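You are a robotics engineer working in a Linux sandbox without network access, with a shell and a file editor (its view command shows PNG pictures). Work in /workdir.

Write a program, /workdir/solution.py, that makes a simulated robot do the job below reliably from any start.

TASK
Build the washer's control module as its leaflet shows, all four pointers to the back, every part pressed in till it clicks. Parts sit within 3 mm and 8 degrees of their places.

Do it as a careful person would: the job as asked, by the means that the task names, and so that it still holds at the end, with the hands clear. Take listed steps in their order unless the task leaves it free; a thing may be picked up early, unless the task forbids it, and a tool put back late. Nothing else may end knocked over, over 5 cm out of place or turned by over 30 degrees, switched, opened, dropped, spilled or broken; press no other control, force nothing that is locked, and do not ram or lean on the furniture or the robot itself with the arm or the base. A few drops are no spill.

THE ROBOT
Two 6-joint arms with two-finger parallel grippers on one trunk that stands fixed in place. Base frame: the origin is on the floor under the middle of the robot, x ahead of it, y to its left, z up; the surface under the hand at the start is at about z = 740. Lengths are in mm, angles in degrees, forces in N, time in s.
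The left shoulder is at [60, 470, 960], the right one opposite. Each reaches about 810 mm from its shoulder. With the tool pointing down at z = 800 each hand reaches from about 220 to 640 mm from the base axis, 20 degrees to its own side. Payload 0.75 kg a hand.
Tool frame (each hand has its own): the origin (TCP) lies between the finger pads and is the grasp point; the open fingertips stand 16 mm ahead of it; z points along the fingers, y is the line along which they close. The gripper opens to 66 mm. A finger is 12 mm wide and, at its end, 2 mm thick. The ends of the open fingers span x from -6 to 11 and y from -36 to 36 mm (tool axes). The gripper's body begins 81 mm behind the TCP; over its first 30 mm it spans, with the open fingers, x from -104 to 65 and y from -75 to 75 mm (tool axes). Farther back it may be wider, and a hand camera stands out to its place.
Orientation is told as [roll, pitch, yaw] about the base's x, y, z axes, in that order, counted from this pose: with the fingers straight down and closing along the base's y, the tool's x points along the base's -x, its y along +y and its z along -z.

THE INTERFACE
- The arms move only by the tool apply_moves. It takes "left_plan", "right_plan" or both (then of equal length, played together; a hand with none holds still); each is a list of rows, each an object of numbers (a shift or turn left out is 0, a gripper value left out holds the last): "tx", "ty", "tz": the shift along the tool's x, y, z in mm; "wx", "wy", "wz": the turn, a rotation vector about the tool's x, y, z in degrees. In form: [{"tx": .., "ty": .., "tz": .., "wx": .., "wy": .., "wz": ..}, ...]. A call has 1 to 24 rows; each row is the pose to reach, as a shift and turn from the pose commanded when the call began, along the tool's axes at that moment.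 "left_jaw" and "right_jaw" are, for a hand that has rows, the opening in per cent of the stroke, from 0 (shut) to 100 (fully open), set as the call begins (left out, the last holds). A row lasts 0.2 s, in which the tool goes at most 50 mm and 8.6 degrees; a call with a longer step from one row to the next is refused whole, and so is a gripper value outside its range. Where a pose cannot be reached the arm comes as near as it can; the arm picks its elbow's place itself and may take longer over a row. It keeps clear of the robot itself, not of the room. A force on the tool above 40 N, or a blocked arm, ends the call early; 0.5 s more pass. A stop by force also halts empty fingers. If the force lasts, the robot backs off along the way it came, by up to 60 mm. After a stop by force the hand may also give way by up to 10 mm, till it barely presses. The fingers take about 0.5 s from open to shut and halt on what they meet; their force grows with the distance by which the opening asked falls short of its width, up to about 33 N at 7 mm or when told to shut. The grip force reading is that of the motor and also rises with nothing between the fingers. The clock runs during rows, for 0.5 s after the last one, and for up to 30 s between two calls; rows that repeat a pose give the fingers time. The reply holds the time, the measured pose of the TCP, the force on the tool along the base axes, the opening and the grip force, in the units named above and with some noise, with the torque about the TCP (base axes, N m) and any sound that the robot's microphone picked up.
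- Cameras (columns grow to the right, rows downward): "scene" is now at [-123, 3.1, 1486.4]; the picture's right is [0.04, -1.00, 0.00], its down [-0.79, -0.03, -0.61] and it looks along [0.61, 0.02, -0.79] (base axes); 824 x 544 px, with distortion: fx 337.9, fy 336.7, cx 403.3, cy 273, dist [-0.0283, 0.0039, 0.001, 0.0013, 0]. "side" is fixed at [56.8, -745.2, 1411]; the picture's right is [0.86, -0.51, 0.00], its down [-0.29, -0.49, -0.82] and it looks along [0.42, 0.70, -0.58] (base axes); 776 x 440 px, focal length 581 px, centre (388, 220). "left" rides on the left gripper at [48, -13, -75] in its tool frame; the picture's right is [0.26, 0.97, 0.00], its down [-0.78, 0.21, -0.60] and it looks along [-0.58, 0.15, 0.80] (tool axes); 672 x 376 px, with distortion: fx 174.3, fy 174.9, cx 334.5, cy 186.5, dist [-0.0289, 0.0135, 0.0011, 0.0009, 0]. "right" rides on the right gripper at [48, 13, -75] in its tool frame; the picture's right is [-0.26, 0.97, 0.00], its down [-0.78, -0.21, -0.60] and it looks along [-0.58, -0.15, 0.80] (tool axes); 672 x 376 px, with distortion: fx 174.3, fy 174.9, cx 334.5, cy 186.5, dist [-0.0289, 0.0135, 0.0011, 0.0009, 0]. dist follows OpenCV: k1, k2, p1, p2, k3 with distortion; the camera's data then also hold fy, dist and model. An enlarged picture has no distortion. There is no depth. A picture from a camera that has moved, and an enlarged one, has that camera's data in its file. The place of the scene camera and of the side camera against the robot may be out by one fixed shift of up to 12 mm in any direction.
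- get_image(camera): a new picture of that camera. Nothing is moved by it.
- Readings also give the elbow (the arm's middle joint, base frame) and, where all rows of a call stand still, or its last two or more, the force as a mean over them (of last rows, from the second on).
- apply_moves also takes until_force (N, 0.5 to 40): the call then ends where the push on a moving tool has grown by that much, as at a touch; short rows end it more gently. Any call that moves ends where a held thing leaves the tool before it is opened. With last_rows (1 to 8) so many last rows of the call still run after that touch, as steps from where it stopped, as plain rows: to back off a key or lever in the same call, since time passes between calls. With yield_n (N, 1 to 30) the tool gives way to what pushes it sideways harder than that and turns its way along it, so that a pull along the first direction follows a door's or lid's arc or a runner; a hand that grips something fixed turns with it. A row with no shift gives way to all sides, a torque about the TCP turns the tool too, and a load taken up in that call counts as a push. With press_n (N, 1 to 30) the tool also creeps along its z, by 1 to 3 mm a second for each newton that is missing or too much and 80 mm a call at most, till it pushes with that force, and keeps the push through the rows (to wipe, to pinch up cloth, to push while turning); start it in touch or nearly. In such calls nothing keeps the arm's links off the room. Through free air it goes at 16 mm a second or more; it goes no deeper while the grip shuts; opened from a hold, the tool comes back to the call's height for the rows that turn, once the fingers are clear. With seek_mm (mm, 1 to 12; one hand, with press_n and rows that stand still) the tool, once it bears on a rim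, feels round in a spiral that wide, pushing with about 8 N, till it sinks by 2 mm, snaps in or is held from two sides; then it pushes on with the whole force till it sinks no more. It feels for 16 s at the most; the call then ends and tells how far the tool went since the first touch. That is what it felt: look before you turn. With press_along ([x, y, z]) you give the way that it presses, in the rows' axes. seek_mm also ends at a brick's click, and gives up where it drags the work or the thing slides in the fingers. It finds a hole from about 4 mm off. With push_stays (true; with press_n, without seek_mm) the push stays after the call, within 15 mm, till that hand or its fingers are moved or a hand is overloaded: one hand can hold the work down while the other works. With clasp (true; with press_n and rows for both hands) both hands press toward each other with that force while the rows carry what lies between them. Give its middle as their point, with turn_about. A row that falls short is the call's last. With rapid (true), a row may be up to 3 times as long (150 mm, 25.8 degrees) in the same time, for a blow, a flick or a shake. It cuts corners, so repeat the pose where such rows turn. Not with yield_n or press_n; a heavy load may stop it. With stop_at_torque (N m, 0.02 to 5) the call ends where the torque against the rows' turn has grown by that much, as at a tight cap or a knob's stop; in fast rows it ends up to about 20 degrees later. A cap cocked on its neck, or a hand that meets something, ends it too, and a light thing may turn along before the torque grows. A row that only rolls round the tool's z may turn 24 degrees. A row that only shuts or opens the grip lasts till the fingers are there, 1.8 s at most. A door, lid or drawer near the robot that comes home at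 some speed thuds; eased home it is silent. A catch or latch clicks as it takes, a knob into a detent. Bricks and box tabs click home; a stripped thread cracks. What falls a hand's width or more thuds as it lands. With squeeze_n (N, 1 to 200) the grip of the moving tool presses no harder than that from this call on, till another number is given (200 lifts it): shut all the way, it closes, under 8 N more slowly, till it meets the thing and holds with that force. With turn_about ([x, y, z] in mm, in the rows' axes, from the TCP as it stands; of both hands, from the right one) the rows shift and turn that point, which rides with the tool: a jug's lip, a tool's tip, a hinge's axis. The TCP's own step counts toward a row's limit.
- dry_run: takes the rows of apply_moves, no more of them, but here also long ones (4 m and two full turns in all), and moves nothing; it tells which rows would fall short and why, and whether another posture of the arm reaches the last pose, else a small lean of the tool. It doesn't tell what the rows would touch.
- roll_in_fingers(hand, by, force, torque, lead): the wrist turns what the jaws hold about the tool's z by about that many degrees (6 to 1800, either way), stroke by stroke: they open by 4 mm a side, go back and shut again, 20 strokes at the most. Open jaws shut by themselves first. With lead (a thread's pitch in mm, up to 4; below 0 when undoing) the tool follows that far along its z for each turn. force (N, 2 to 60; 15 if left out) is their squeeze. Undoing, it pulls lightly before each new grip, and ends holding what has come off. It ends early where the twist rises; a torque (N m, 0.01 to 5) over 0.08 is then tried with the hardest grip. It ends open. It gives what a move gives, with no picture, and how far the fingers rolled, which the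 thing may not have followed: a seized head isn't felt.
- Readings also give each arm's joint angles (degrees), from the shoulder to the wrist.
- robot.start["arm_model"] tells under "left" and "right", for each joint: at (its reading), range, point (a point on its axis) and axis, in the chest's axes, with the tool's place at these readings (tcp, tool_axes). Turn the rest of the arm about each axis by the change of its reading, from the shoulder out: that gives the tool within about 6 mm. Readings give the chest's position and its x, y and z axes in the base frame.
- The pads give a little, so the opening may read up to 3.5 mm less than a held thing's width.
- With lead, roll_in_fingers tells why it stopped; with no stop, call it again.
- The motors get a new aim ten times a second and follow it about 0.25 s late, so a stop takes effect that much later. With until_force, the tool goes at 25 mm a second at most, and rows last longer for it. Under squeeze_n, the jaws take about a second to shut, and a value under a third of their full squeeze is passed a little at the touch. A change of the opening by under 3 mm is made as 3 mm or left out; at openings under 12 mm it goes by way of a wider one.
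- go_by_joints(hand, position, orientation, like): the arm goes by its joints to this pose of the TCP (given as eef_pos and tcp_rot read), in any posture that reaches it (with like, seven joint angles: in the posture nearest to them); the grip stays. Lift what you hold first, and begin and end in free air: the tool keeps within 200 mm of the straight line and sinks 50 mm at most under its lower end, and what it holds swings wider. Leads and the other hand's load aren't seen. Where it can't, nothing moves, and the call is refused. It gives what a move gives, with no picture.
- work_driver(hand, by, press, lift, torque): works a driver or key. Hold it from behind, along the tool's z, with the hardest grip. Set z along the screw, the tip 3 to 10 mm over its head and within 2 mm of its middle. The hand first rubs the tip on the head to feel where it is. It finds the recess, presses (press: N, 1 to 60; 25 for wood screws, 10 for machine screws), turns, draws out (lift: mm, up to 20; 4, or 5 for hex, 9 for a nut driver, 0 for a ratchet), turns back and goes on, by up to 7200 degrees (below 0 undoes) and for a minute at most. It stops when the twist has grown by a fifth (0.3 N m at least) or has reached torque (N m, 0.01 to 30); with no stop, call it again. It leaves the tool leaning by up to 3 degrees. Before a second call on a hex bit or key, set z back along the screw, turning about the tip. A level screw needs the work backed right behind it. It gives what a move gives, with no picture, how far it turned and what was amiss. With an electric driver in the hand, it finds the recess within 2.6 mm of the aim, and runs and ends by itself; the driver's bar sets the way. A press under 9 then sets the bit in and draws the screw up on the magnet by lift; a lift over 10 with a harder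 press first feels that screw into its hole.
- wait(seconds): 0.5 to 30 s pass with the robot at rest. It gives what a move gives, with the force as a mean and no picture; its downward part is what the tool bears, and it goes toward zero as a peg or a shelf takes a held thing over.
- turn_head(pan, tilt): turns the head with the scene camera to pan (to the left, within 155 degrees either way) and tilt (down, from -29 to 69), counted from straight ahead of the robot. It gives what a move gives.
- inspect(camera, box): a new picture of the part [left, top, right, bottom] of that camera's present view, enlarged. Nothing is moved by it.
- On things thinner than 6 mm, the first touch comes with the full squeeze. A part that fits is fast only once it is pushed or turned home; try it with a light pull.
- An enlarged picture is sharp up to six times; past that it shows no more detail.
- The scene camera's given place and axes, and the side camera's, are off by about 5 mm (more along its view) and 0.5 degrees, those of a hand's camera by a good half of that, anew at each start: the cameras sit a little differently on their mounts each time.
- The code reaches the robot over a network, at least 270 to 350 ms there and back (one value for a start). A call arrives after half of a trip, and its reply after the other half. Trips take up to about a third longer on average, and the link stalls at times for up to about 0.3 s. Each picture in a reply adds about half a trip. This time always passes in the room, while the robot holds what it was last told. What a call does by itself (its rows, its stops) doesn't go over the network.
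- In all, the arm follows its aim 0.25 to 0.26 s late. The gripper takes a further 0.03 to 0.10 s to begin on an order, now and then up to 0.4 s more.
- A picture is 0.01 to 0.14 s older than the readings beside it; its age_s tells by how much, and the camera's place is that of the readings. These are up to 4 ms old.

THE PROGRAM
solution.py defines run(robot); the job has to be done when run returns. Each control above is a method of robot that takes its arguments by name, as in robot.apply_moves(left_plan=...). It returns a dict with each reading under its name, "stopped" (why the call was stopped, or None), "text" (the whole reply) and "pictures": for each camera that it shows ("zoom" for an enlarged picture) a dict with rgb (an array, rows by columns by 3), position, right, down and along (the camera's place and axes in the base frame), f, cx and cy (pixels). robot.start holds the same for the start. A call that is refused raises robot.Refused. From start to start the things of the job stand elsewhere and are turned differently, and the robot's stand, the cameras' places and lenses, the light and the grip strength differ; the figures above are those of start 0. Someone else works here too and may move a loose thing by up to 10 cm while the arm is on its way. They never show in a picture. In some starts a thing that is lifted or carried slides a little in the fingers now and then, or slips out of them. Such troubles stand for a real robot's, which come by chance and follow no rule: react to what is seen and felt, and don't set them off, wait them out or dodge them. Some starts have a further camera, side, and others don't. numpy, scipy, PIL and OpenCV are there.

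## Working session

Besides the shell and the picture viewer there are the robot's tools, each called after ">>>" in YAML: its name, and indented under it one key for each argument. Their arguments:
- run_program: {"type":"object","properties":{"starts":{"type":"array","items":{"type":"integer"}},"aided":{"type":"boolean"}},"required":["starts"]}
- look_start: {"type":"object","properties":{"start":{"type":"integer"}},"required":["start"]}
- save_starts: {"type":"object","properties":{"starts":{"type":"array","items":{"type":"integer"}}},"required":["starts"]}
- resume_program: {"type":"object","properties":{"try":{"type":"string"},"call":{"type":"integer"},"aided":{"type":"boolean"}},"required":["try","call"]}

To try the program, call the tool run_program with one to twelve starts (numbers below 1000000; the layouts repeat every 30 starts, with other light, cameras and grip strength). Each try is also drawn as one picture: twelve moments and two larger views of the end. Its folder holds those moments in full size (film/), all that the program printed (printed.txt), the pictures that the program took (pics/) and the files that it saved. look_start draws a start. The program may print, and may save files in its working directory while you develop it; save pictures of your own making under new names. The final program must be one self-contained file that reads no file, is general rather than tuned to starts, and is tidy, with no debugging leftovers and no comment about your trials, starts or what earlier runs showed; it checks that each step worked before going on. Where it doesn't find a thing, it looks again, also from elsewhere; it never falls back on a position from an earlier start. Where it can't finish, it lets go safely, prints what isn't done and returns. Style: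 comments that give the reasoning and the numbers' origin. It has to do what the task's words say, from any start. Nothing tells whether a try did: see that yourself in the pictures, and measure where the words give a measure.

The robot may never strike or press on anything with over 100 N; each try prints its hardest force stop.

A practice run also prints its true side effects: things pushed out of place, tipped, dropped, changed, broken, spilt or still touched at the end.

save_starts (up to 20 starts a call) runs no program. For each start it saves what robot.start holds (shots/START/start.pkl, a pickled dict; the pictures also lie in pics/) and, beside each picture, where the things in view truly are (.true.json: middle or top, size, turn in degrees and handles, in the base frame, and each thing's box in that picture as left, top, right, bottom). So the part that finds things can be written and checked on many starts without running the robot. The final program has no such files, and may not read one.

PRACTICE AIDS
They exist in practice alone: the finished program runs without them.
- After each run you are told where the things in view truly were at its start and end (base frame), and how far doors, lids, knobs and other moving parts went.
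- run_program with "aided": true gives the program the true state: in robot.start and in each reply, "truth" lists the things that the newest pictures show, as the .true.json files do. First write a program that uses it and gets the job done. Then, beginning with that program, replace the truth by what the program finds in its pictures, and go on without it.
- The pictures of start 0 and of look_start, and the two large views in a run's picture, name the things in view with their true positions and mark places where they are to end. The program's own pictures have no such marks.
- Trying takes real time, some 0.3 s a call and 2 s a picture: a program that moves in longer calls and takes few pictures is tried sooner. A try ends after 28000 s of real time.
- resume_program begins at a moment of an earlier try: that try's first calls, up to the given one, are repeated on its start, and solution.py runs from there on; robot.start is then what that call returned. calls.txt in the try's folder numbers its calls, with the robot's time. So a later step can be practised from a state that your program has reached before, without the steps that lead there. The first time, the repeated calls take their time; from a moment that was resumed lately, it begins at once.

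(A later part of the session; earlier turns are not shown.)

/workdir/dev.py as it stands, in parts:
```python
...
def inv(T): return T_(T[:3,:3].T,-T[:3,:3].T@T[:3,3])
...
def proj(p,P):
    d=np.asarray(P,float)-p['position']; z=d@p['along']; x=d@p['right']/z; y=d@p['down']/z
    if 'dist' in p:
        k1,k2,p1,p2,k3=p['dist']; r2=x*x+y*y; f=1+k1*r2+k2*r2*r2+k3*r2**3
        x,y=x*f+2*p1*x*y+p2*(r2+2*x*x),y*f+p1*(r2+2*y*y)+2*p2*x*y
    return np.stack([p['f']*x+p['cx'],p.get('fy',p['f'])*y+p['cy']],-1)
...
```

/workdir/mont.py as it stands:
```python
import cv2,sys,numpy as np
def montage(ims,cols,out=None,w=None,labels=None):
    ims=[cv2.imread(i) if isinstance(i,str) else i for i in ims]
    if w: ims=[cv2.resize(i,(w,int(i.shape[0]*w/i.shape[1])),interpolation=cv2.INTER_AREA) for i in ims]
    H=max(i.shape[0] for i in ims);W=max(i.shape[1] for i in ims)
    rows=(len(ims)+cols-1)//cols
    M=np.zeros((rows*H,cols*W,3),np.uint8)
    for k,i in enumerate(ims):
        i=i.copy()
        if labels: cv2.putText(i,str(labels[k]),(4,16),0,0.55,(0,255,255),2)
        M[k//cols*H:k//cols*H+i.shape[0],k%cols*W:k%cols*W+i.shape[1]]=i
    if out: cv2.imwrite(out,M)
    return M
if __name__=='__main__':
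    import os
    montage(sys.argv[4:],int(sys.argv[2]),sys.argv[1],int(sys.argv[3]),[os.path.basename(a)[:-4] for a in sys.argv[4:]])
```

View /workdir/tmp/m.png

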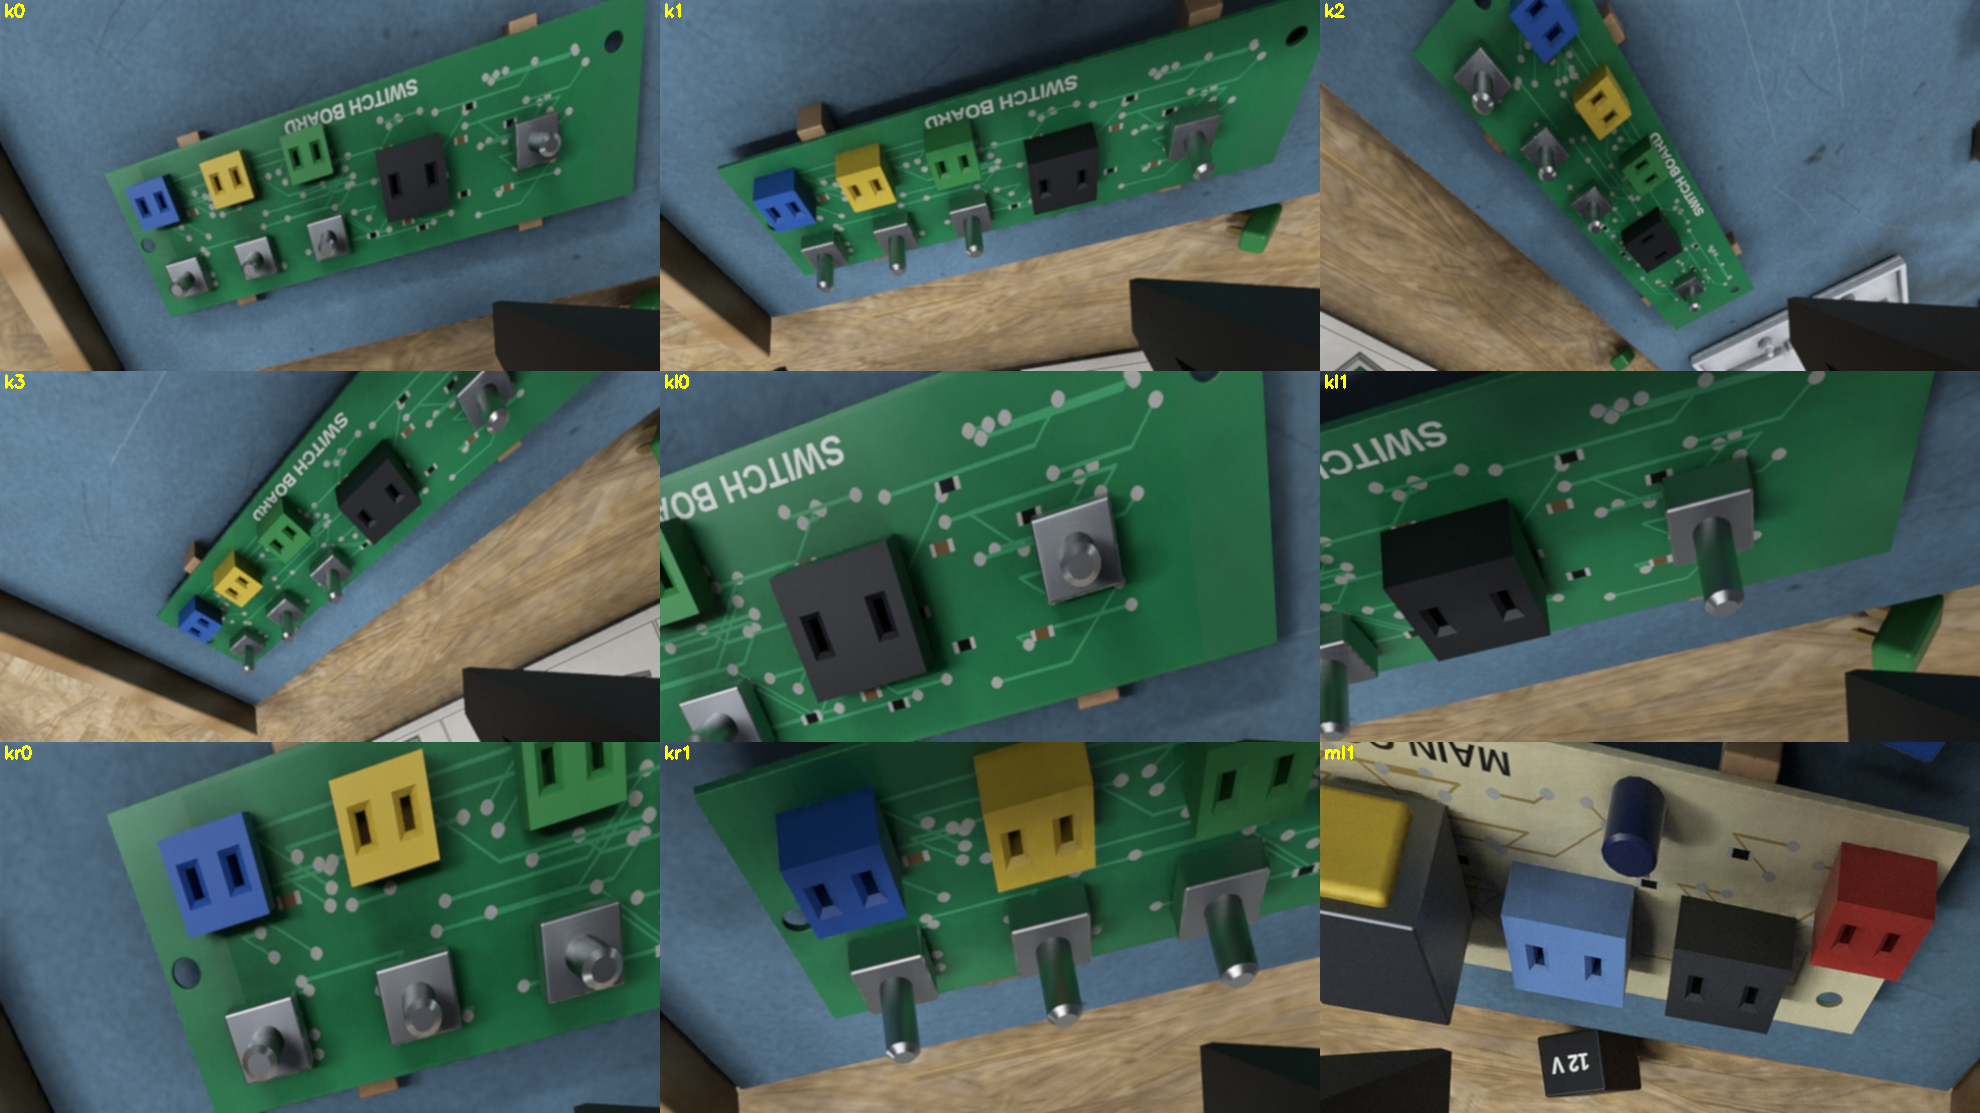

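```bash
cd /workdir; cat > meas.py <<'E'
from dev import *
import sys
def load(f):
    p=pickle.load(open(f+'.pkl','rb')); p['rgb']=cv2.imread(f+'.png')[...,::-1].copy(); return p
def ortho(p,c,z,w,h,s):
    "top view at height z centred on c: picture right = -y, down = -x; s px/mm"
    u,v=np.meshgrid(np.arange(w*s),np.arange(h*s))
    P=np.stack([c[0]+h/2-v/s,c[1]+w/2-u/s,np.full(u.shape,z)],-1)
    uv=proj(p,P).astype(np.float32)
    im=cv2.remap(p['rgb'][...,::-1],uv[...,0],uv[...,1],cv2.INTER_CUBIC)
    for k in range(-200,200,10):
        x=int((w/2-k)*s); y=int((h/2-k)*s)
        if 0<=x<w*s: cv2.line(im,(x,0),(x,8),(0,255,255),1); cv2.putText(im,str(k),(x-10,20),0,0.35,(0,255,255),1)
        if 0<=y<h*s: cv2.line(im,(0,y),(8,y),(0,255,255),1); cv2.putText(im,str(k),(10,y+4),0,0.35,(0,255,255),1)
    return im
if __name__=='__main__':
    R='runs/005_start0/'
    a=ortho(load(R+'s_h'),[530,-30],761,240,170,5); b=ortho(load(R+'s_m'),[556,200],773,240,80,5); c=ortho(load(R+'s_k'),[556,-260],773,240,80,5)
    cv2.imwrite('tmp/m.png',np.vstack([a,b,c]))
E
python3 meas.py
```

```text
(no output)
```

View /workdir/tmp/m.png

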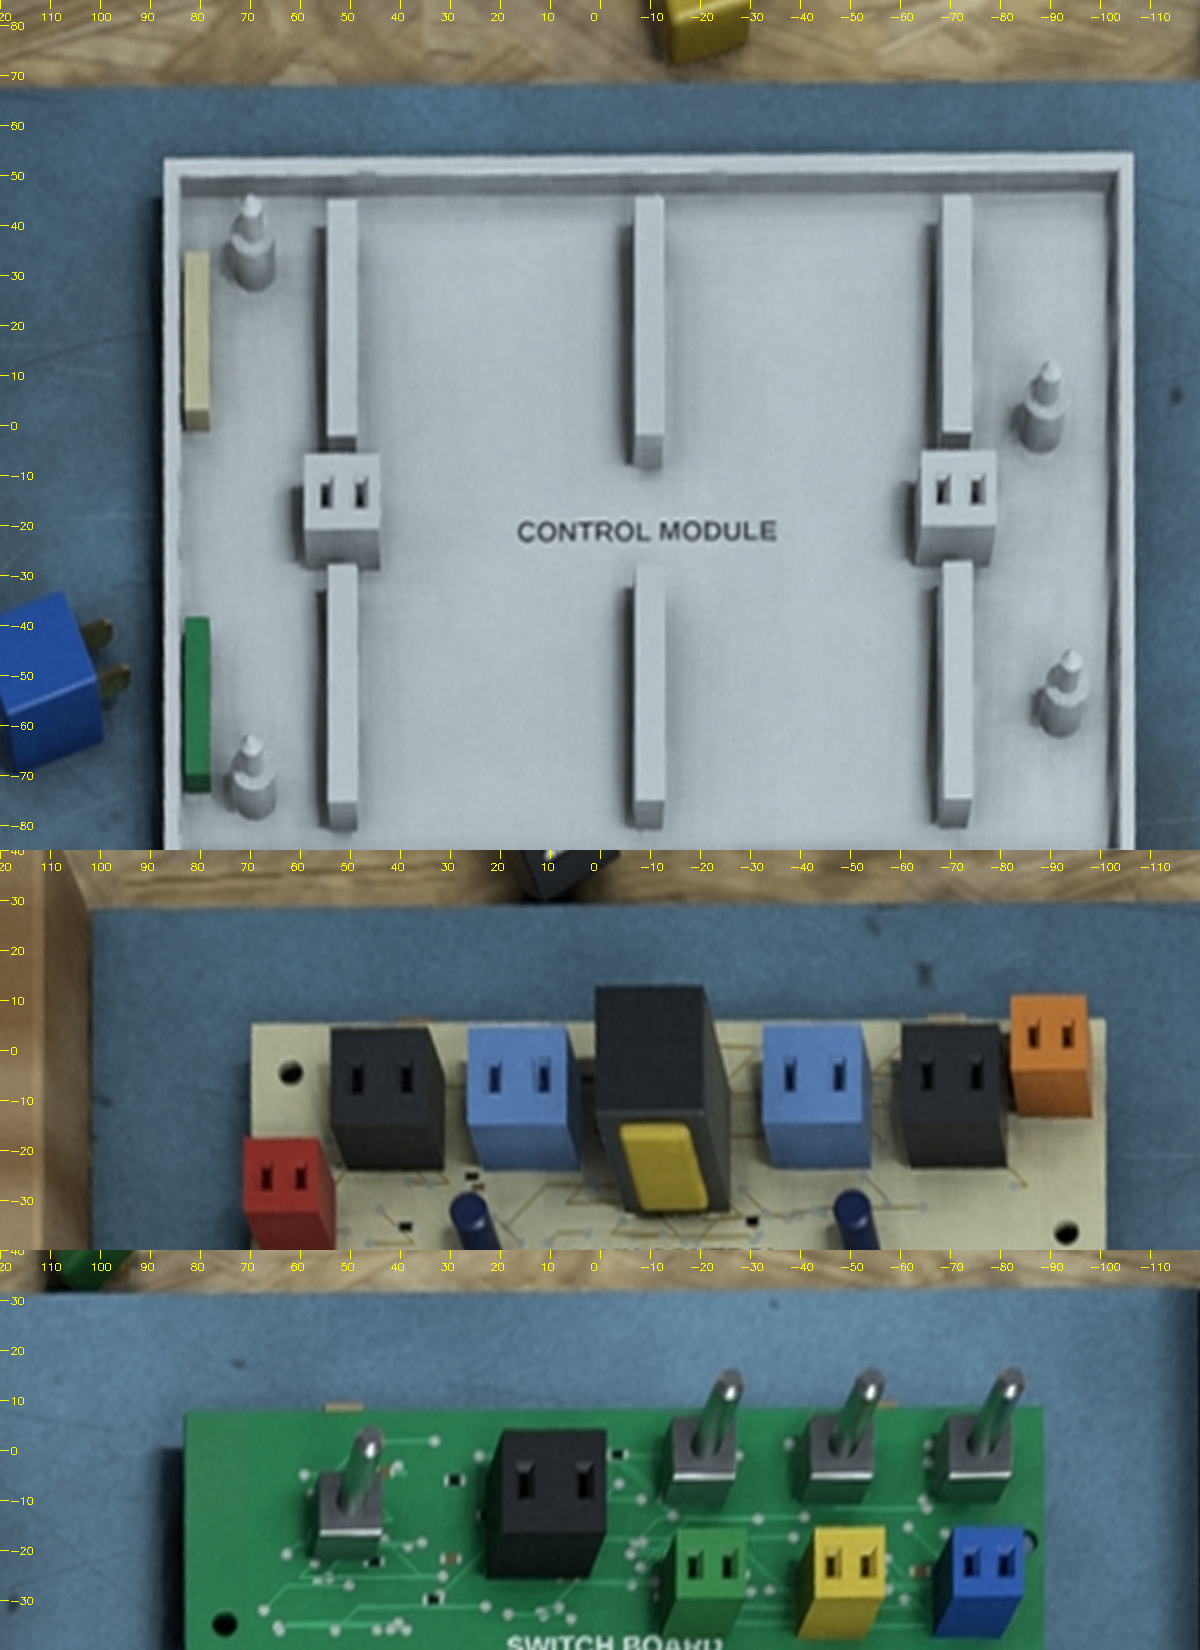

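```bash
cd /workdir; mkdir -p src; cat > src/a_geo.py <<'E'
import itertools

import cv2
import numpy as np
from scipy.spatial import ConvexHull
from scipy.spatial.transform import Rotation

# ---------------------------------------------------------------------------------------------
# Poses. All are 4 x 4 matrices, in mm; angles are in degrees unless a name says otherwise.
# ---------------------------------------------------------------------------------------------

EX, EY, EZ = np.eye(3)
TOOL_DOWN = np.diag([-1.0, 1.0, -1.0])  # the tool's axes at roll, pitch and yaw 0


def unit(v):
    v = np.asarray(v, float)
    return v / np.maximum(np.linalg.norm(v, axis=-1, keepdims=True), 1e-12)


def rot(vector):
    """The rotation matrix of a rotation vector."""
    return cv2.Rodrigues(np.radians(np.asarray(vector, float)))[0]


def turn_of(matrix):
    """The rotation vector of a rotation matrix or pose."""
    return np.degrees(Rotation.from_matrix(matrix[:3, :3]).as_rotvec())


def pose(rotation=None, place=(0, 0, 0)):
    T = np.eye(4)
    if rotation is not None:
        T[:3, :3] = rotation
    T[:3, 3] = place
    return T


def shift(x, y=0.0, z=0.0):
    return pose(None, x if np.ndim(x) else (x, y, z))


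def spin(angle):
    return pose(rot(EZ * angle))


def inverse(T):
    return pose(T[:3, :3].T, -T[:3, :3].T @ T[:3, 3])


def apply(T, points):
    return np.asarray(points, float) @ T[:3, :3].T + T[:3, 3]


def nudge(six):
    """The pose of a small motion: three shifts, then a rotation vector."""
    return pose(rot(six[3:]), six[:3])


def motion_of(T):
    return np.r_[T[:3, 3], turn_of(T)]


def angle_between(a, b):
    return np.degrees(np.arccos(np.clip(unit(a) @ unit(b), -1, 1)))


def heading(v):
    return np.degrees(np.arctan2(v[1], v[0]))


def wrap(angle):
    return (angle + 180.0) % 360.0 - 180.0


def distance(A, B):
    """How far apart two poses are: mm and degrees."""
    return np.linalg.norm(A[:3, 3] - B[:3, 3]), np.linalg.norm(turn_of(inverse(A) @ B))


E
cat > src/b_shape.py <<'E'
# ---------------------------------------------------------------------------------------------
# Shapes: sets of convex solids, with the edges that show in a picture.
# ---------------------------------------------------------------------------------------------

class Shape:
    """Solids hide edges and keep the hand out; edges are what is fitted to pictures."""

    def __init__(self):
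        self.solids = []  # (corners, planes, colour)
        self.rows = []    # per edge: both ends, both faces' normals, rounding, smooth, weight
        self._edges = None

    def line(self, a, b, first, second=None, radius=0.0, smooth=False, weight=1.0):
        second = first if second is None else second
        self.rows.append(np.r_[a, b, first, second, radius, smooth, weight])

    def outline(self, points, first=EZ, weight=1.0):
        """A closed line that is drawn on, or cut into, a face."""
        for a, b in zip(points, np.roll(points, -1, 0)):
            self.line(a, b, first, weight=weight)

    def solid(self, corners, colour):
        planes = np.unique(np.round(ConvexHull(corners).equations, 4), axis=0)
        self.solids.append((np.asarray(corners, float), planes, colour))

    def box(self, x, y, low, high, length, width, colour, radius=0.0, weight=1.0):
        """A box around (x, y). A rounded one is an inner box with the radius laid around it."""
        middle = np.array([x, y, (low + high) / 2])
        half = np.array([length, width, high - low]) / 2
        signs = np.array(list(itertools.product((-1, 1), repeat=3)))
        self.solid(middle + signs * half, colour)
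        axes = np.eye(3)
        for k in range(3 if weight else 0):
            along, one, other = axes[k], axes[k - 1], axes[k - 2]
            for a, b in itertools.product((-1, 1), repeat=2):
                centre = middle + (a * one + b * other) * (half - radius)
                reach = along * (half - radius)
                self.line(centre - reach, centre + reach, a * one, b * other, radius, False, weight)

    def cone(self, x, y, low, high, foot, top, colour, sides=20, rims=(1.0, 1.0), weight=1.0):
        """An upright cylinder or cone; rims are the weights of its lower and upper circle."""
        angles = np.arange(sides) * 2 * np.pi / sides
        ring = np.c_[np.cos(angles), np.sin(angles), np.zeros(sides)]
        below, above = ring * foot + (x, y, low), ring * top + (x, y, high)
        self.solid(np.r_[below, above], colour)
        faces = unit(unit(ring + np.roll(ring, -1, 0)) * (high - low) + EZ * (foot - top))
        for k in range(sides):
            self.line(below[k - 1], below[k], faces[k - 1], -EZ, weight=weight * rims[0])
            self.line(above[k - 1], above[k], faces[k - 1], EZ, weight=weight * rims[1])
            self.line(below[k], above[k], faces[k - 1], faces[k], smooth=True, weight=weight)

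    def add(self, other, T, weight=1.0):
        R = T[:3, :3]
        for corners, planes, colour in other.solids:
            normals = planes[:, :3] @ R.T
            self.solids.append((apply(T, corners),
                                np.c_[normals, planes[:, 3] - normals @ T[:3, 3]], colour))
        if weight and other.rows:
            e = other.edges
            self.rows += list(np.c_[apply(T, e[:, 0:3]), apply(T, e[:, 3:6]), e[:, 6:9] @ R.T,
                                    e[:, 9:12] @ R.T, e[:, 12:14], e[:, 14] * weight])
        return self

    @property
    def edges(self):
        if self._edges is None or len(self._edges) != len(self.rows):
            self._edges = np.array(self.rows).reshape(-1, 15)
        return self._edges

    @property
    def corners(self):
        return np.vstack([solid[0] for solid in self.solids])

    def hides(self, points, eye, margin=-0.12):
        """Which points a solid hides from the eye; a margin grows or shrinks the solids."""
        hidden = np.zeros(len(points), bool)
        rays = eye - points
        for _, planes, _ in self.solids:
            outside = points @ planes[:, :3].T + planes[:, 3] - margin
            rate = rays @ planes[:, :3].T
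            cross = -outside / np.where(np.abs(rate) < 1e-9, 1e-9, rate)
            enter = np.where(rate < 0, cross, 0).max(1).clip(0)
            leave = np.where(rate >= 0, cross, 1).min(1).clip(None, 1)
            hidden |= enter < leave
        return hidden


def rectangle(x, y, z, length, width):
    return np.array([(x + a * length / 2, y + b * width / 2, z)
                     for a, b in ((-1, -1), (1, -1), (1, 1), (-1, 1))])


def circle(x, y, z, radius, sides=12):
    angles = np.arange(sides) * 2 * np.pi / sides
    return np.c_[x + radius * np.cos(angles), y + radius * np.sin(angles), np.full(sides, z)]


E
cat > src/d_view.py <<'E'
# ---------------------------------------------------------------------------------------------
# Pictures, and fitting shapes to them by their edges.
# ---------------------------------------------------------------------------------------------

class View:
    """A picture without distortion. T is the camera's pose: x right, y down, z along."""

    def __init__(self, picture):
        self.rgb = np.ascontiguousarray(picture["rgb"])
        self.f, self.centre = float(picture["f"]), np.array([picture["cx"], picture["cy"]], float)
        axes = np.c_[picture["right"], picture["down"], picture["along"]]
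        self.T = pose(Rotation.from_matrix(axes).as_matrix(), picture["position"])
        self.height, self.width = self.rgb.shape[:2]
        if picture.get("dist") is not None:
            K = np.array([[self.f, 0, self.centre[0]],
                          [0, picture.get("fy", self.f), self.centre[1]], [0, 0, 1]])
            plain = K.copy()
            plain[1, 1] = self.f
            self.rgb = cv2.undistort(self.rgb, K, np.asarray(picture["dist"], float), None, plain)
        self.image = cv2.GaussianBlur(self.rgb.astype(np.float32), (0, 0), 0.8)

    def pixels(self, points):
        """Where points, given in the camera's axes, lie in the picture."""
        return points[..., :2] / np.maximum(points[..., 2:], 1.0) * self.f + self.centre

    def project(self, points):
        return self.pixels(apply(inverse(self.T), points))

    def inside(self, uv, border=0):
        return ((uv[..., 0] >= border) & (uv[..., 0] < self.width - 1 - border)
                & (uv[..., 1] >= border) & (uv[..., 1] < self.height - 1 - border))

    def rays(self, uv):
        flat = (np.asarray(uv, float) - self.centre) / self.f
        return unit(np.concatenate([flat, np.ones_like(flat[..., :1])], -1)) @ self.T[:3, :3].T

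    def on_level(self, uv, z):
        rays = self.rays(uv)
        return self.T[:3, 3] + rays * ((z - self.T[2, 3]) / rays[..., 2:])

    def colours(self, uv):
        uv = uv.astype(np.float32).reshape(len(uv), -1, 2)
        return cv2.remap(self.image, uv[..., 0], uv[..., 1], cv2.INTER_LINEAR,
                         borderMode=cv2.BORDER_REPLICATE)


def edge_points(edges, index, along, eye):
    """Points on edges, moved out over the rounding: to the outline, or to the crease's middle."""
    e = edges[index]
    points = e[:, 0:3] + along[:, None] * (e[:, 3:6] - e[:, 0:3])
    way = unit(e[:, 3:6] - e[:, 0:3])
    sight = eye - points
    middle = unit(e[:, 6:9] + e[:, 9:12])
    across = unit(np.cross(way, sight))
    across *= np.where((across * middle).sum(1) < 0, -1, 1)[:, None]
    outline = ((e[:, 6:9] * sight).sum(1) > 0) != ((e[:, 9:12] * sight).sum(1) > 0)
    return points + e[:, 12:13] * np.where(outline[:, None], across, middle), way, outline


class Samples:
    """Points along those edges of a shape at pose T that a view shows.

    Covers are (shape, pose, margin) of other things that may stand in the way."""

    def __init__(self, view, shape, T, covers=(), spacing=5.0, limit=900):
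        edges = shape.edges
        to_camera = inverse(view.T) @ T
        self.eye = eye = inverse(to_camera)[:3, 3]
        sight = unit(eye - (edges[:, 0:3] + edges[:, 3:6]) / 2)
        first, second = (edges[:, 6:9] * sight).sum(1), (edges[:, 9:12] * sight).sum(1)
        shown = np.where(edges[:, 13] > 0, (first > 0) != (second > 0), (first > 0) | (second > 0))
        ends = apply(to_camera, edges[:, :6].reshape(-1, 2, 3))
        shown &= (edges[:, 14] > 0) & (ends[..., 2].max(1) > 20)
        ends[..., 2] = ends[..., 2].clip(20)
        length = np.linalg.norm(np.diff(view.pixels(ends), axis=1)[:, 0], axis=1)
        count = np.where(shown, np.round(length / spacing + 0.2), 0).clip(0, 300).astype(int)
        index = np.repeat(np.arange(len(edges)), count)
        along = (np.arange(len(index)) - np.repeat(np.cumsum(count) - count, count) + 0.5)
        along = along / count[index]
        points, way, outline = edge_points(edges, index, along, eye)
        seen = apply(to_camera, points)
        keep = np.flatnonzero(view.inside(view.pixels(seen), 4) & (seen[:, 2] > 20))
        keep = keep[::1 + len(keep) // (2 * limit)]
        keep = keep[~shape.hides(points[keep] + 0.3 * unit(eye - points[keep])
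                                 + edges[index[keep], 12:13] * unit(eye - points[keep]) * 2, eye)]
        for other, where, margin in covers:
            into = inverse(where) @ T
            keep = keep[~other.hides(apply(into, points[keep]), apply(into, eye), margin)]
        self.index, self.along, self.outline = index[keep], along[keep], outline[keep]
        self.points, self.way, self.weight = points[keep], way[keep], edges[self.index, 14]

    def place(self, view, T, points=None):
        """The samples' pixels and the unit normals of their edges there."""
        to_camera = inverse(view.T) @ T
        points = self.points if points is None else points
        uv = view.pixels(apply(to_camera, points))
        tangent = unit(view.pixels(apply(to_camera, points + 0.1 * self.way)) - uv)
        return uv, np.c_[-tangent[:, 1], tangent[:, 0]]

    def slopes(self, view, T, normals):
        """How the samples move along their normals per mm and per degree of the shape's motion."""
        to_camera = inverse(view.T) @ T
        p = apply(to_camera, self.points)
        push = np.c_[normals, -(normals * p[:, :2]).sum(1) / p[:, 2]] * (view.f / p[:, 2:])
        push = push @ to_camera[:3, :3]
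        return np.c_[push, np.cross(self.points, push) * np.pi / 180]


class Profiles:
    """The colour steps that cross each sample's normal within a reach in pixels."""

    def __init__(self, view, uv, normals, reach):
        steps = np.arange(-reach - 2, reach + 3, dtype=float)
        line = uv[:, None] + steps[:, None] * normals[:, None]
        aside = np.c_[normals[:, 1], -normals[:, 0]][:, None]
        colour = sum(view.colours(line + k * aside) for k in (-2, 0, 2)) / 3
        step = np.linalg.norm(colour[:, 2:] - colour[:, :-2], axis=2) / 2
        before, here, after = step[:, :-2], step[:, 1:-1], step[:, 2:]
        peak = (here > before) & (here >= after) & view.inside(line[:, 2:-2], 1)
        bend = np.minimum(before - 2 * here + after, -1e-6)
        self.offset = steps[2:-2] + np.clip((before - after) / (2 * bend), -0.5, 0.5)
        # A step counts against the light where it lies, so that dark things have edges too.
        contrast = here / (1.5 + 0.02 * colour[:, 2:-2].mean(2))
        self.strength = np.where(peak, contrast ** 2 / (1 + contrast ** 2), 0) \
            * (1 + 0.15 * np.log1p(contrast))

    def nearest(self, moved, width):
        """For each sample, the offset and the worth of the best step near where it now lies."""
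        worth = self.strength * np.exp(-0.5 * ((self.offset - moved[:, None]) / width) ** 2)
        best = worth.argmax(1)
        rows = np.arange(len(best))
        return self.offset[rows, best], worth[rows, best]


def draw(view, shape, T, covers=(), image=None, colour=(0, 255, 255)):  # DEV
    image = view.rgb[..., ::-1].copy() if image is None else image  # DEV
    s = Samples(view, shape, T, covers, 4.0, 4000)  # DEV
    for u, v in s.place(view, T)[0]:  # DEV
        cv2.circle(image, (int(round(u * 8)), int(round(v * 8))), 5, colour, -1, cv2.LINE_AA, 3)  # DEV
    return image  # DEV


def direction_maps(view, blur):
    """Eight maps of how strongly the picture has an edge of each direction at each place."""
    dx = cv2.Sobel(view.image, cv2.CV_32F, 1, 0) / 8
    dy = cv2.Sobel(view.image, cv2.CV_32F, 0, 1) / 8
    xx, yy, xy = (dx * dx).sum(2), (dy * dy).sum(2), (dx * dy).sum(2)
    contrast = (xx + yy) / (2.0 + 0.03 * view.image.mean(2)) ** 2
    strength = contrast / (1 + contrast)
    angle = 0.5 * np.arctan2(2 * xy, xx - yy)
    spread = np.ones((2 * int(blur) + 1,) * 2, np.uint8)
    maps = [strength * np.cos(angle - k * np.pi / 8) ** 8 for k in range(8)]
    maps = np.array([cv2.GaussianBlur(cv2.dilate(m.astype(np.float32), spread), (0, 0), blur)
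                     for m in maps])
    return maps - 0.7 * maps.mean(0)  # clutter has edges of all directions, and earns little


def slide(view, shape, guesses, reach, covers=(), stride=3):
    """Slides the edges of each guessed pose over the picture. Returns (score, pose), best first."""
    maps = direction_maps(view, stride * 0.7)
    reach = int(reach // stride * stride)
    maps = np.pad(maps, ((0, 0), (reach, reach), (reach, reach)))
    found = []
    for T in guesses:
        samples = Samples(view, shape, T, covers, 7.0, 250)
        if len(samples.points) < 12:
            continue
        uv, normals = samples.place(view, T)
        kinds = np.round(np.arctan2(normals[:, 1], normals[:, 0]) / (np.pi / 8)).astype(int) % 8
        total = sum(w * maps[k, v:v + 2 * reach + 1:stride, u:u + 2 * reach + 1:stride]
                    for (u, v), k, w in zip(np.round(uv).astype(int), kinds, samples.weight))
        row, column = np.unravel_index(total.argmax(), total.shape)
        before, after = view.rays([uv.mean(0), uv.mean(0) + np.array([column, row]) * stride - reach])
        swing = rot(np.degrees(np.cross(before, after)))  # a slide is a turn about the camera
        eye = view.T[:3, 3]
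        found.append((total.max() / samples.weight.sum(), pose(swing, eye - swing @ eye) @ T))
    return sorted(found, key=lambda item: -item[0])


def fit(views, shape, T, spread, covers=(), widths=(8, 5, 3, 2, 1.5), prior=None):
    """Moves a shape until its edges lie on the pictures' edges.

    spread is the doubt in the prior pose (T, if none is given): six standard deviations along and
    about the shape's own axes, or their covariance. Returns the pose, the share of the edges that
    the pictures bear out, and the covariance that is left."""
    prior = T if prior is None else prior
    spread = np.asarray(spread, float)
    trust = np.diag(spread ** -2.0) if spread.ndim == 1 else np.linalg.inv(spread)
    share, normal = 0.0, trust
    for width in widths:
        parts = []
        for view in views:
            samples = Samples(view, shape, T, covers)
            if len(samples.points) >= 5:
                uv, normals = samples.place(view, T)
                parts.append((samples.slopes(view, T, normals), samples.weight,
                              Profiles(view, uv, normals, int(3 * width) + 1)))
        if not parts:
            return T, 0.0, np.linalg.inv(trust)
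        slopes = np.vstack([part[0] for part in parts])
        weight = np.concatenate([part[1] for part in parts])
        off, step = motion_of(inverse(prior) @ T), np.zeros(6)
        for _ in range(5):
            matches = [profiles.nearest(rows @ step, width) for rows, _, profiles in parts]
            offset, worth = (np.concatenate(column) for column in zip(*matches))
            miss = offset - slopes @ step
            # Neighbouring samples err together: about five count as one measurement.
            w = weight * worth / (1 + (miss / (0.6 * width)) ** 2) / (5 * (0.5 * width) ** 2)
            normal = trust + slopes.T @ (slopes * w[:, None])
            step = np.linalg.solve(normal, slopes.T @ (w * offset) - trust @ off)
        T = T @ nudge(step)
        share = (weight * worth.clip(0, 1)).sum() / weight.sum()
    return T, share, np.linalg.inv(normal)


E
cat > core.py <<'E'
import glob,os,pickle
_here=os.path.dirname(os.path.abspath(__file__))
for _f in sorted(glob.glob(_here+'/src/[a-y]_*.py')):
    exec(compile(open(_f).read(),_f,'exec'))
np.set_printoptions(precision=2,suppress=True,linewidth=160)
from mont import montage
def load(f):
    p=pickle.load(open(f+'.pkl','rb')); p['rgb']=cv2.imread(f+'.png')[...,::-1].copy(); v=View(p); v.meta=p; v.name=os.path.basename(f); return v
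E
cat > ba.py <<'E'
from core import *
def ba(build,P,free,views,Ts,widths=(4,3,2,2,1.5,1.5),psig=2.0,covers=lambda v:()):
    P=dict(P); P0=dict(P); Ts=list(Ts); n=len(free)
    for width in widths:
        sh=build(P); pert=[build({**P,k:P[k]+0.05}).edges for k in free]
        H=np.diag(np.r_[np.full(n,psig**-2),np.tile([30.**-2]*3+[10.**-2]*3,len(views))]); 
        parts=[]
        for j,(v,T) in enumerate(zip(views,Ts)):
            s=Samples(v,sh,T,covers(v),4,3000); uv,nr=s.place(v,T)
            J=np.zeros((len(uv),n+6*len(views))); J[:,n+6*j:n+6*j+6]=s.slopes(v,T,nr)
            for i,e in enumerate(pert):
                J[:,i]=((s.place(v,T,edge_points(e,s.index,s.along,s.eye)[0])[0]-uv)*nr).sum(1)/0.05
            parts.append((J,s.weight,Profiles(v,uv,nr,int(3*width)+1)))
        J=np.vstack([p[0] for p in parts]); wt=np.concatenate([p[1] for p in parts]); st=np.zeros(J.shape[1])
        off=np.r_[[P[k]-P0[k] for k in free],np.zeros(6*len(views))]
        for it in range(5):
            m=[p[2].nearest(p[0]@st,width) for p in parts]; o,wo=(np.concatenate(c) for c in zip(*m))
            w=wt*wo/(1+((o-J@st)/(0.6*width))**2)/(5*(0.5*width)**2)
            N=H+J.T@(J*w[:,None]); st=np.linalg.solve(N,J.T@(w*o)-H@off)
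        for i,k in enumerate(free): P[k]+=st[i]
        Ts=[T@nudge(st[n+6*j:n+6*j+6]) for j,T in enumerate(Ts)]
    sd=np.sqrt(np.diag(np.linalg.inv(N)))
    print(' '.join(f'{k}={P[k]:.2f}({sd[i]:.2f})' for i,k in enumerate(free)))
    print('share',np.round([x[1].clip(0,1).mean() for x in m],2))
    return P,Ts
def init(v,sh,T,reach=120):
    g=[]
    for a in (-4,-2,0,2,4):
        for s in (-8,0,8):
            g.append(shift(unit(T[:3,3]-v.T[:3,3])*s)@T@spin(a))
    best=None
    for sc,T1 in slide(v,sh,g,reach,stride=4)[:4]:
        r=fit([v],sh,T1,[10,10,10,4,4,4],widths=(10,8,6,4,3,2))
        if best is None or r[1]>best[1]: best=r
    return best[0]
def slots(s,x,y,z,pitch,l,w):
    for k in(-1,1): s.outline(rectangle(x,y+k*pitch/2,z,l,w),weight=0.5)
def housing(p):
    s=Shape(); L,W,H,t,F=p['L'],p['W'],p['H'],p['t'],p['F']
    s.box(0,0,0,F,L-1,W-1,'w',weight=0)
    for k in(-1,1):
        s.box(k*(L-t)/2,0,0,H,t,W,'w',weight=0); s.box(0,k*(W-t)/2,0,H,L,t,'w',weight=0)
    out=[-EY,EX,EY,-EX]
    for z,l,w,sg,n2,wt in((H,L,W,1,EZ,1),(0,L,W,1,-EZ,.5),(H,L-2*t,W-2*t,-1,EZ,1),(F,L-2*t,W-2*t,-1,-EZ,.5)):
        r=rectangle(0,0,z,l,w)
        for k in range(4): s.line(r[k],r[(k+1)%4],sg*out[k],n2,weight=wt)
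    for k in(-1,1):
        for y in(-p['ry'],0,p['ry']): s.box(k*p['rx'],y,F,p['rh'],p['rl'],p['rw'],'w')
        s.box(0,k*p['cy'],F,p['ch'],p['cl'],p['cw'],'w'); slots(s,0,k*p['cy'],p['ch'],p['cp'],p['sl'],p['sw'])
        s.box(k*p['mx'],p['my'],F,p['mh'],p['ml'],p['mw'],'w')
    for i in range(4):
        x,y=p[f'px{i}'],p[f'py{i}']
        s.cone(x,y,F,p['ph'],p['pr'],p['pr'],'w',rims=(.3,1)); s.cone(x,y,p['ph'],p['qh'],p['qr'],p['qr'],'w',12,rims=(0,0)); s.cone(x,y,p['qh'],p['th'],p['qr'],p['tr'],'w',12,rims=(0,1))
    return s
def board(p):
    s=Shape(); s.box(0,0,-p['bt'],0,54,176,'b')
    for i in range(2): s.outline(circle(p[f'hx{i}'],p[f'hy{i}'],0,p['hr']))
    return s
def mainb(p):
    s=board(p)
    for i in range(4): s.box(p['rx'],p[f'ry{i}'],0,p['rh'],p['rl'],p['rw'],'s'); slots(s,p['rx'],p[f'ry{i}'],p['rh'],p['rp'],p['sl'],p['sw'])
    for k in 'fj': s.box(p[k+'x'],p[k+'y'],0,p[k+'h'],p[k+'l'],p[k+'w'],'s'); slots(s,p[k+'x'],p[k+'y'],p[k+'h'],p[k+'p'],p['sl'],p['sw'])
    s.box(p['tx'],0,0,p['th'],p['tl'],p['tw'],'s',0.4); s.box(p['tx'],0,p['c0'],p['c1'],p['cl'],p['cw'],'s',1.5)
    for k in(-1,1): s.cone(p['ax'],k*p['ay'],0,p['ah'],p['ar'],p['ar'],'s')
    return s
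def knobb(p):
    s=board(p)
    for i in range(3): s.box(p['kx'],p[f'ky{i}'],0,p['kh'],p['kl'],p['kw'],'s'); slots(s,p['kx'],p[f'ky{i}'],p['kh'],p['kp'],p['sl'],p['sw'])
    s.box(p['dx'],p['dy'],0,p['dh'],p['dl'],p['dw'],'s'); slots(s,p['dx'],p['dy'],p['dh'],p['dp'],p['sl'],p['sw'])
    for x,y in [(p['ox'],p[f'oy{i}']) for i in range(3)]+[(p['cx'],p['cy'])]:
        s.box(x,y,0,p['ph'],p['pw'],p['pw'],'s',0.3); s.cone(x,y,p['ph'],p['qh'],p['qr'],p['qr'],'w',16,rims=(.5,.5)); s.cone(x,y,p['qh'],p['th'],p['qr'],p['tr'],'w',16,rims=(0,1))
    return s
if __name__=='__main__':
    import sys
    R='runs/005_start0/'
    jobs={'h':(housing,dict(L=146,W=198,H=9,t=3,F=3,ry=62,rx=37,rh=11,rl=48,rw=6,cy=62,ch=13,cl=15,cw=15,cp=7,sl=6,sw=2.5,mx=37,my=92,mh=8,ml=32,mw=5,px0=55,py0=80,px1=19,py1=-80,px2=-55,py2=80,px3=-37,py3=-84,ph=11,pr=4.5,qh=17,qr=2.2,th=20,tr=.8),'h1 h3 hl0 hl1 hR0 hR1 hr0 hr1',shift(520,-30,751),['ry']),
     'm':(mainb,dict(bt=2,hx0=18,hy0=80,hx1=-18,hy1=-80,hr=2.6,rx=8,ry0=59,ry1=31,ry2=-31,ry3=-59,rh=11,rl=19,rw=20,rp=10,sl=6,sw=2.5,fx=15,fy=-77,fh=10,fl=15,fw=15,fp=7,jx=-13,jy=78,jh=10,jl=15,jw=15,jp=7,tx=2,th=22,tl=26,tw=22,c0=4,c1=18,cl=32,cw=14,ax=-17,ay=40,ah=12,ar=4),'m0 m1 m2 m3 ml0 ml1 mr1',shift(556,200,763),[]),
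     'k':(knobb,dict(bt=2,hx0=-18,hy0=80,hx1=0,hy1=-84,hr=2.6,kx=-14,ky0=-19,ky1=-46,ky2=-73,kh=10,kl=15,kw=15,kp=7,sl=6,sw=2.5,dx=2,dy=14,dh=11,dl=21,dw=21,dp=12,ox=14,oy0=-19,oy1=-46,oy2=-73,cx=2,cy=54,ph=6,pw=12,qh=18.5,qr=3,th=20,tr=1.5),'k0 k1 k2 k3 kl0 kl1 kr0 kr1',shift(556,-260,763),[])}
    for key in sys.argv[1:]:
        build,P,names,T0,fixed=jobs[key]
        vs=[load(R+n) for n in names.split()]
        if os.path.exists(f'tmp/ba_{key}.pkl'): P,Ts=pickle.load(open(f'tmp/ba_{key}.pkl','rb'))
        else: Ts=[init(v,build(P),T0) for v in vs]
        P,Ts=ba(build,P,[k for k in P if k not in fixed],vs,Ts,(6,5,4,3,3,2,2,1.5))
        pickle.dump((P,Ts),open(f'tmp/ba_{key}.pkl','wb'))
        for v,T in zip(vs,Ts): print(v.name,motion_of(T))
        montage([draw(v,build(P),T) for v,T in zip(vs,Ts)],3,f'tmp/m{key}.png')
E
time python3 ba.py h m k
```

```text
L=144.26(0.09) W=196.30(0.06) H=7.67(0.05) t=3.16(0.02) F=2.74(0.06) rx=37.02(0.03) rh=10.46(0.06) rl=47.95(0.06) rw=5.96(0.02) cy=62.03(0.03) ch=12.58(0.07) cl=15.14(0.05) cw=15.17(0.05) cp=6.88(0.11) sl=6.21(0.28) sw=1.62(0.11) mx=37.00(0.08) my=92.00(0.04) mh=7.61(0.07) ml=32.00(0.15) mw=5.86(0.05) px0=54.01(0.11) py0=79.97(0.08) px1=20.03(0.08) py1=-79.95(0.06) px2=-53.98(0.09) py2=80.10(0.10) px3=-38.02(0.07) py3=-84.02(0.06) ph=10.53(0.09) pr=4.50(0.03) qh=16.36(0.31) qr=2.23(0.06) th=19.43(1.78) tr=-0.31(0.92)
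share [0.92 0.91 0.87 0.5  0.88 0.86 0.81 0.69]
h1 [516.18 -36.14 758.81  -3.     2.22   1.92]
h3 [517.88 -26.92 746.97  -2.27   2.61   2.01]
hl0 [521.37 -33.84 758.03  -3.     1.93   1.8 ]
hl1 [532.56 -32.04 754.41   0.52  -1.24   5.48]
hR0 [512.64 -16.01 758.86   3.14   0.58   1.59]
hR1 [522.44 -23.51 765.85   3.47  -0.9   -0.1 ]
hr0 [513.81 -21.89 763.25   3.26   0.19   0.71]
hr1 [529.26 -33.99 766.39   2.15  -1.89  -1.68]
bt=0.07(0.03) hx0=17.07(0.06) hy0=79.79(0.07) hx1=-16.13(0.07) hy1=-80.12(0.07) hr=2.57(0.03) rx=6.72(0.03) ry0=57.88(0.03) ry1=29.93(0.03) ry2=-30.01(0.03) ry3=-57.97(0.04) rh=10.65(0.03) rl=19.66(0.03) rw=20.03(0.02) rp=9.87(0.07) sl=7.22(0.11) sw=1.73(0.06) fx=14.54(0.07) fy=-77.87(0.04) fh=10.62(0.07) fl=14.82(0.08) fw=15.05(0.05) fp=6.82(0.19) jx=-13.29(0.04) jy=77.87(0.04) jh=11.08(0.06) jl=15.04(0.05) jw=15.06(0.04) jp=6.25(0.12) tx=0.90(0.04) th=22.36(0.05) tl=25.53(0.06) tw=21.97(0.06) c0=3.03(0.10) c1=19.64(0.11) cl=30.71(0.15) cw=12.45(0.12) ax=-20.53(0.04) ay=39.74(0.04) ah=10.80(0.07) ar=3.79(0.02)
share [0.87 0.9  0.93 0.91 0.85 0.89 0.87]
m0 [554.05 190.87 764.62  -3.15  -1.74   1.56]
m1 [552.68 201.84 760.21  -3.02   0.12   2.86]
m2 [556.81 195.75 771.11  -3.37  -1.15   3.01]
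m3 [551.05 198.92 757.72  -2.96   0.39   2.27]
ml0 [556.82 193.32 768.01  -3.79  -1.71   2.02]
ml1 [556.38 205.28 763.89  -3.06  -0.05   3.12]
mr1 [551.06 203.26 758.02  -2.79   0.45   2.91]
bt=1.27(0.04) hx0=-16.97(0.07) hy0=80.01(0.09) hx1=-1.02(0.07) hy1=-84.13(0.07) hr=2.66(0.04) kx=-13.85(0.03) ky0=-16.06(0.04) ky1=-44.05(0.04) ky2=-72.03(0.03) kh=9.66(0.04) kl=14.15(0.03) kw=14.12(0.02) kp=6.96(0.06) sl=6.51(0.08) sw=1.65(0.05) dx=2.16(0.04) dy=15.97(0.05) dh=10.60(0.05) dl=21.04(0.05) dw=21.02(0.04) dp=12.32(0.13) ox=13.12(0.03) oy0=-16.08(0.04) oy1=-44.07(0.04) oy2=-72.07(0.03) cx=2.22(0.04) cy=56.00(0.05) ph=6.20(0.03) pw=13.03(0.02) qh=19.28(0.05) qr=2.98(0.01) th=20.52(0.05) tr=1.86(0.02)
share [0.87 0.92 0.9  0.9  0.89 0.92 0.9  0.87]
k0 [ 556.39 -249.09  767.68    3.58   -1.64    0.91]
k1 [ 547.53 -252.8   765.83    2.59    0.01    0.34]
k2 [ 565.89 -262.86  772.27    2.05   -2.59   -1.44]
k3 [ 546.8  -247.84  760.87    2.56    0.64    0.67]
kl0 [ 555.93 -251.3   764.39    3.73   -1.46    0.98]
kl1 [ 544.99 -255.86  761.32    2.31    0.92    0.39]
kr0 [ 555.73 -253.49  770.      3.41   -1.96    0.48]
kr1 [ 543.82 -256.6   766.05    2.41    0.72    0.24]
real	0m26.212s
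user	0m28.964s
sys	0m0.289s
```

```bash
cd /workdir; python3 -c "
import cv2,numpy as np
a=cv2.imread('tmp/mh.png');b=cv2.imread('tmp/mm.png');c=cv2.imread('tmp/mk.png')
cv2.imwrite('tmp/m.png',np.vstack([a[:376],b[:376],c[376:752]]))"
```

```text
(no output)
```

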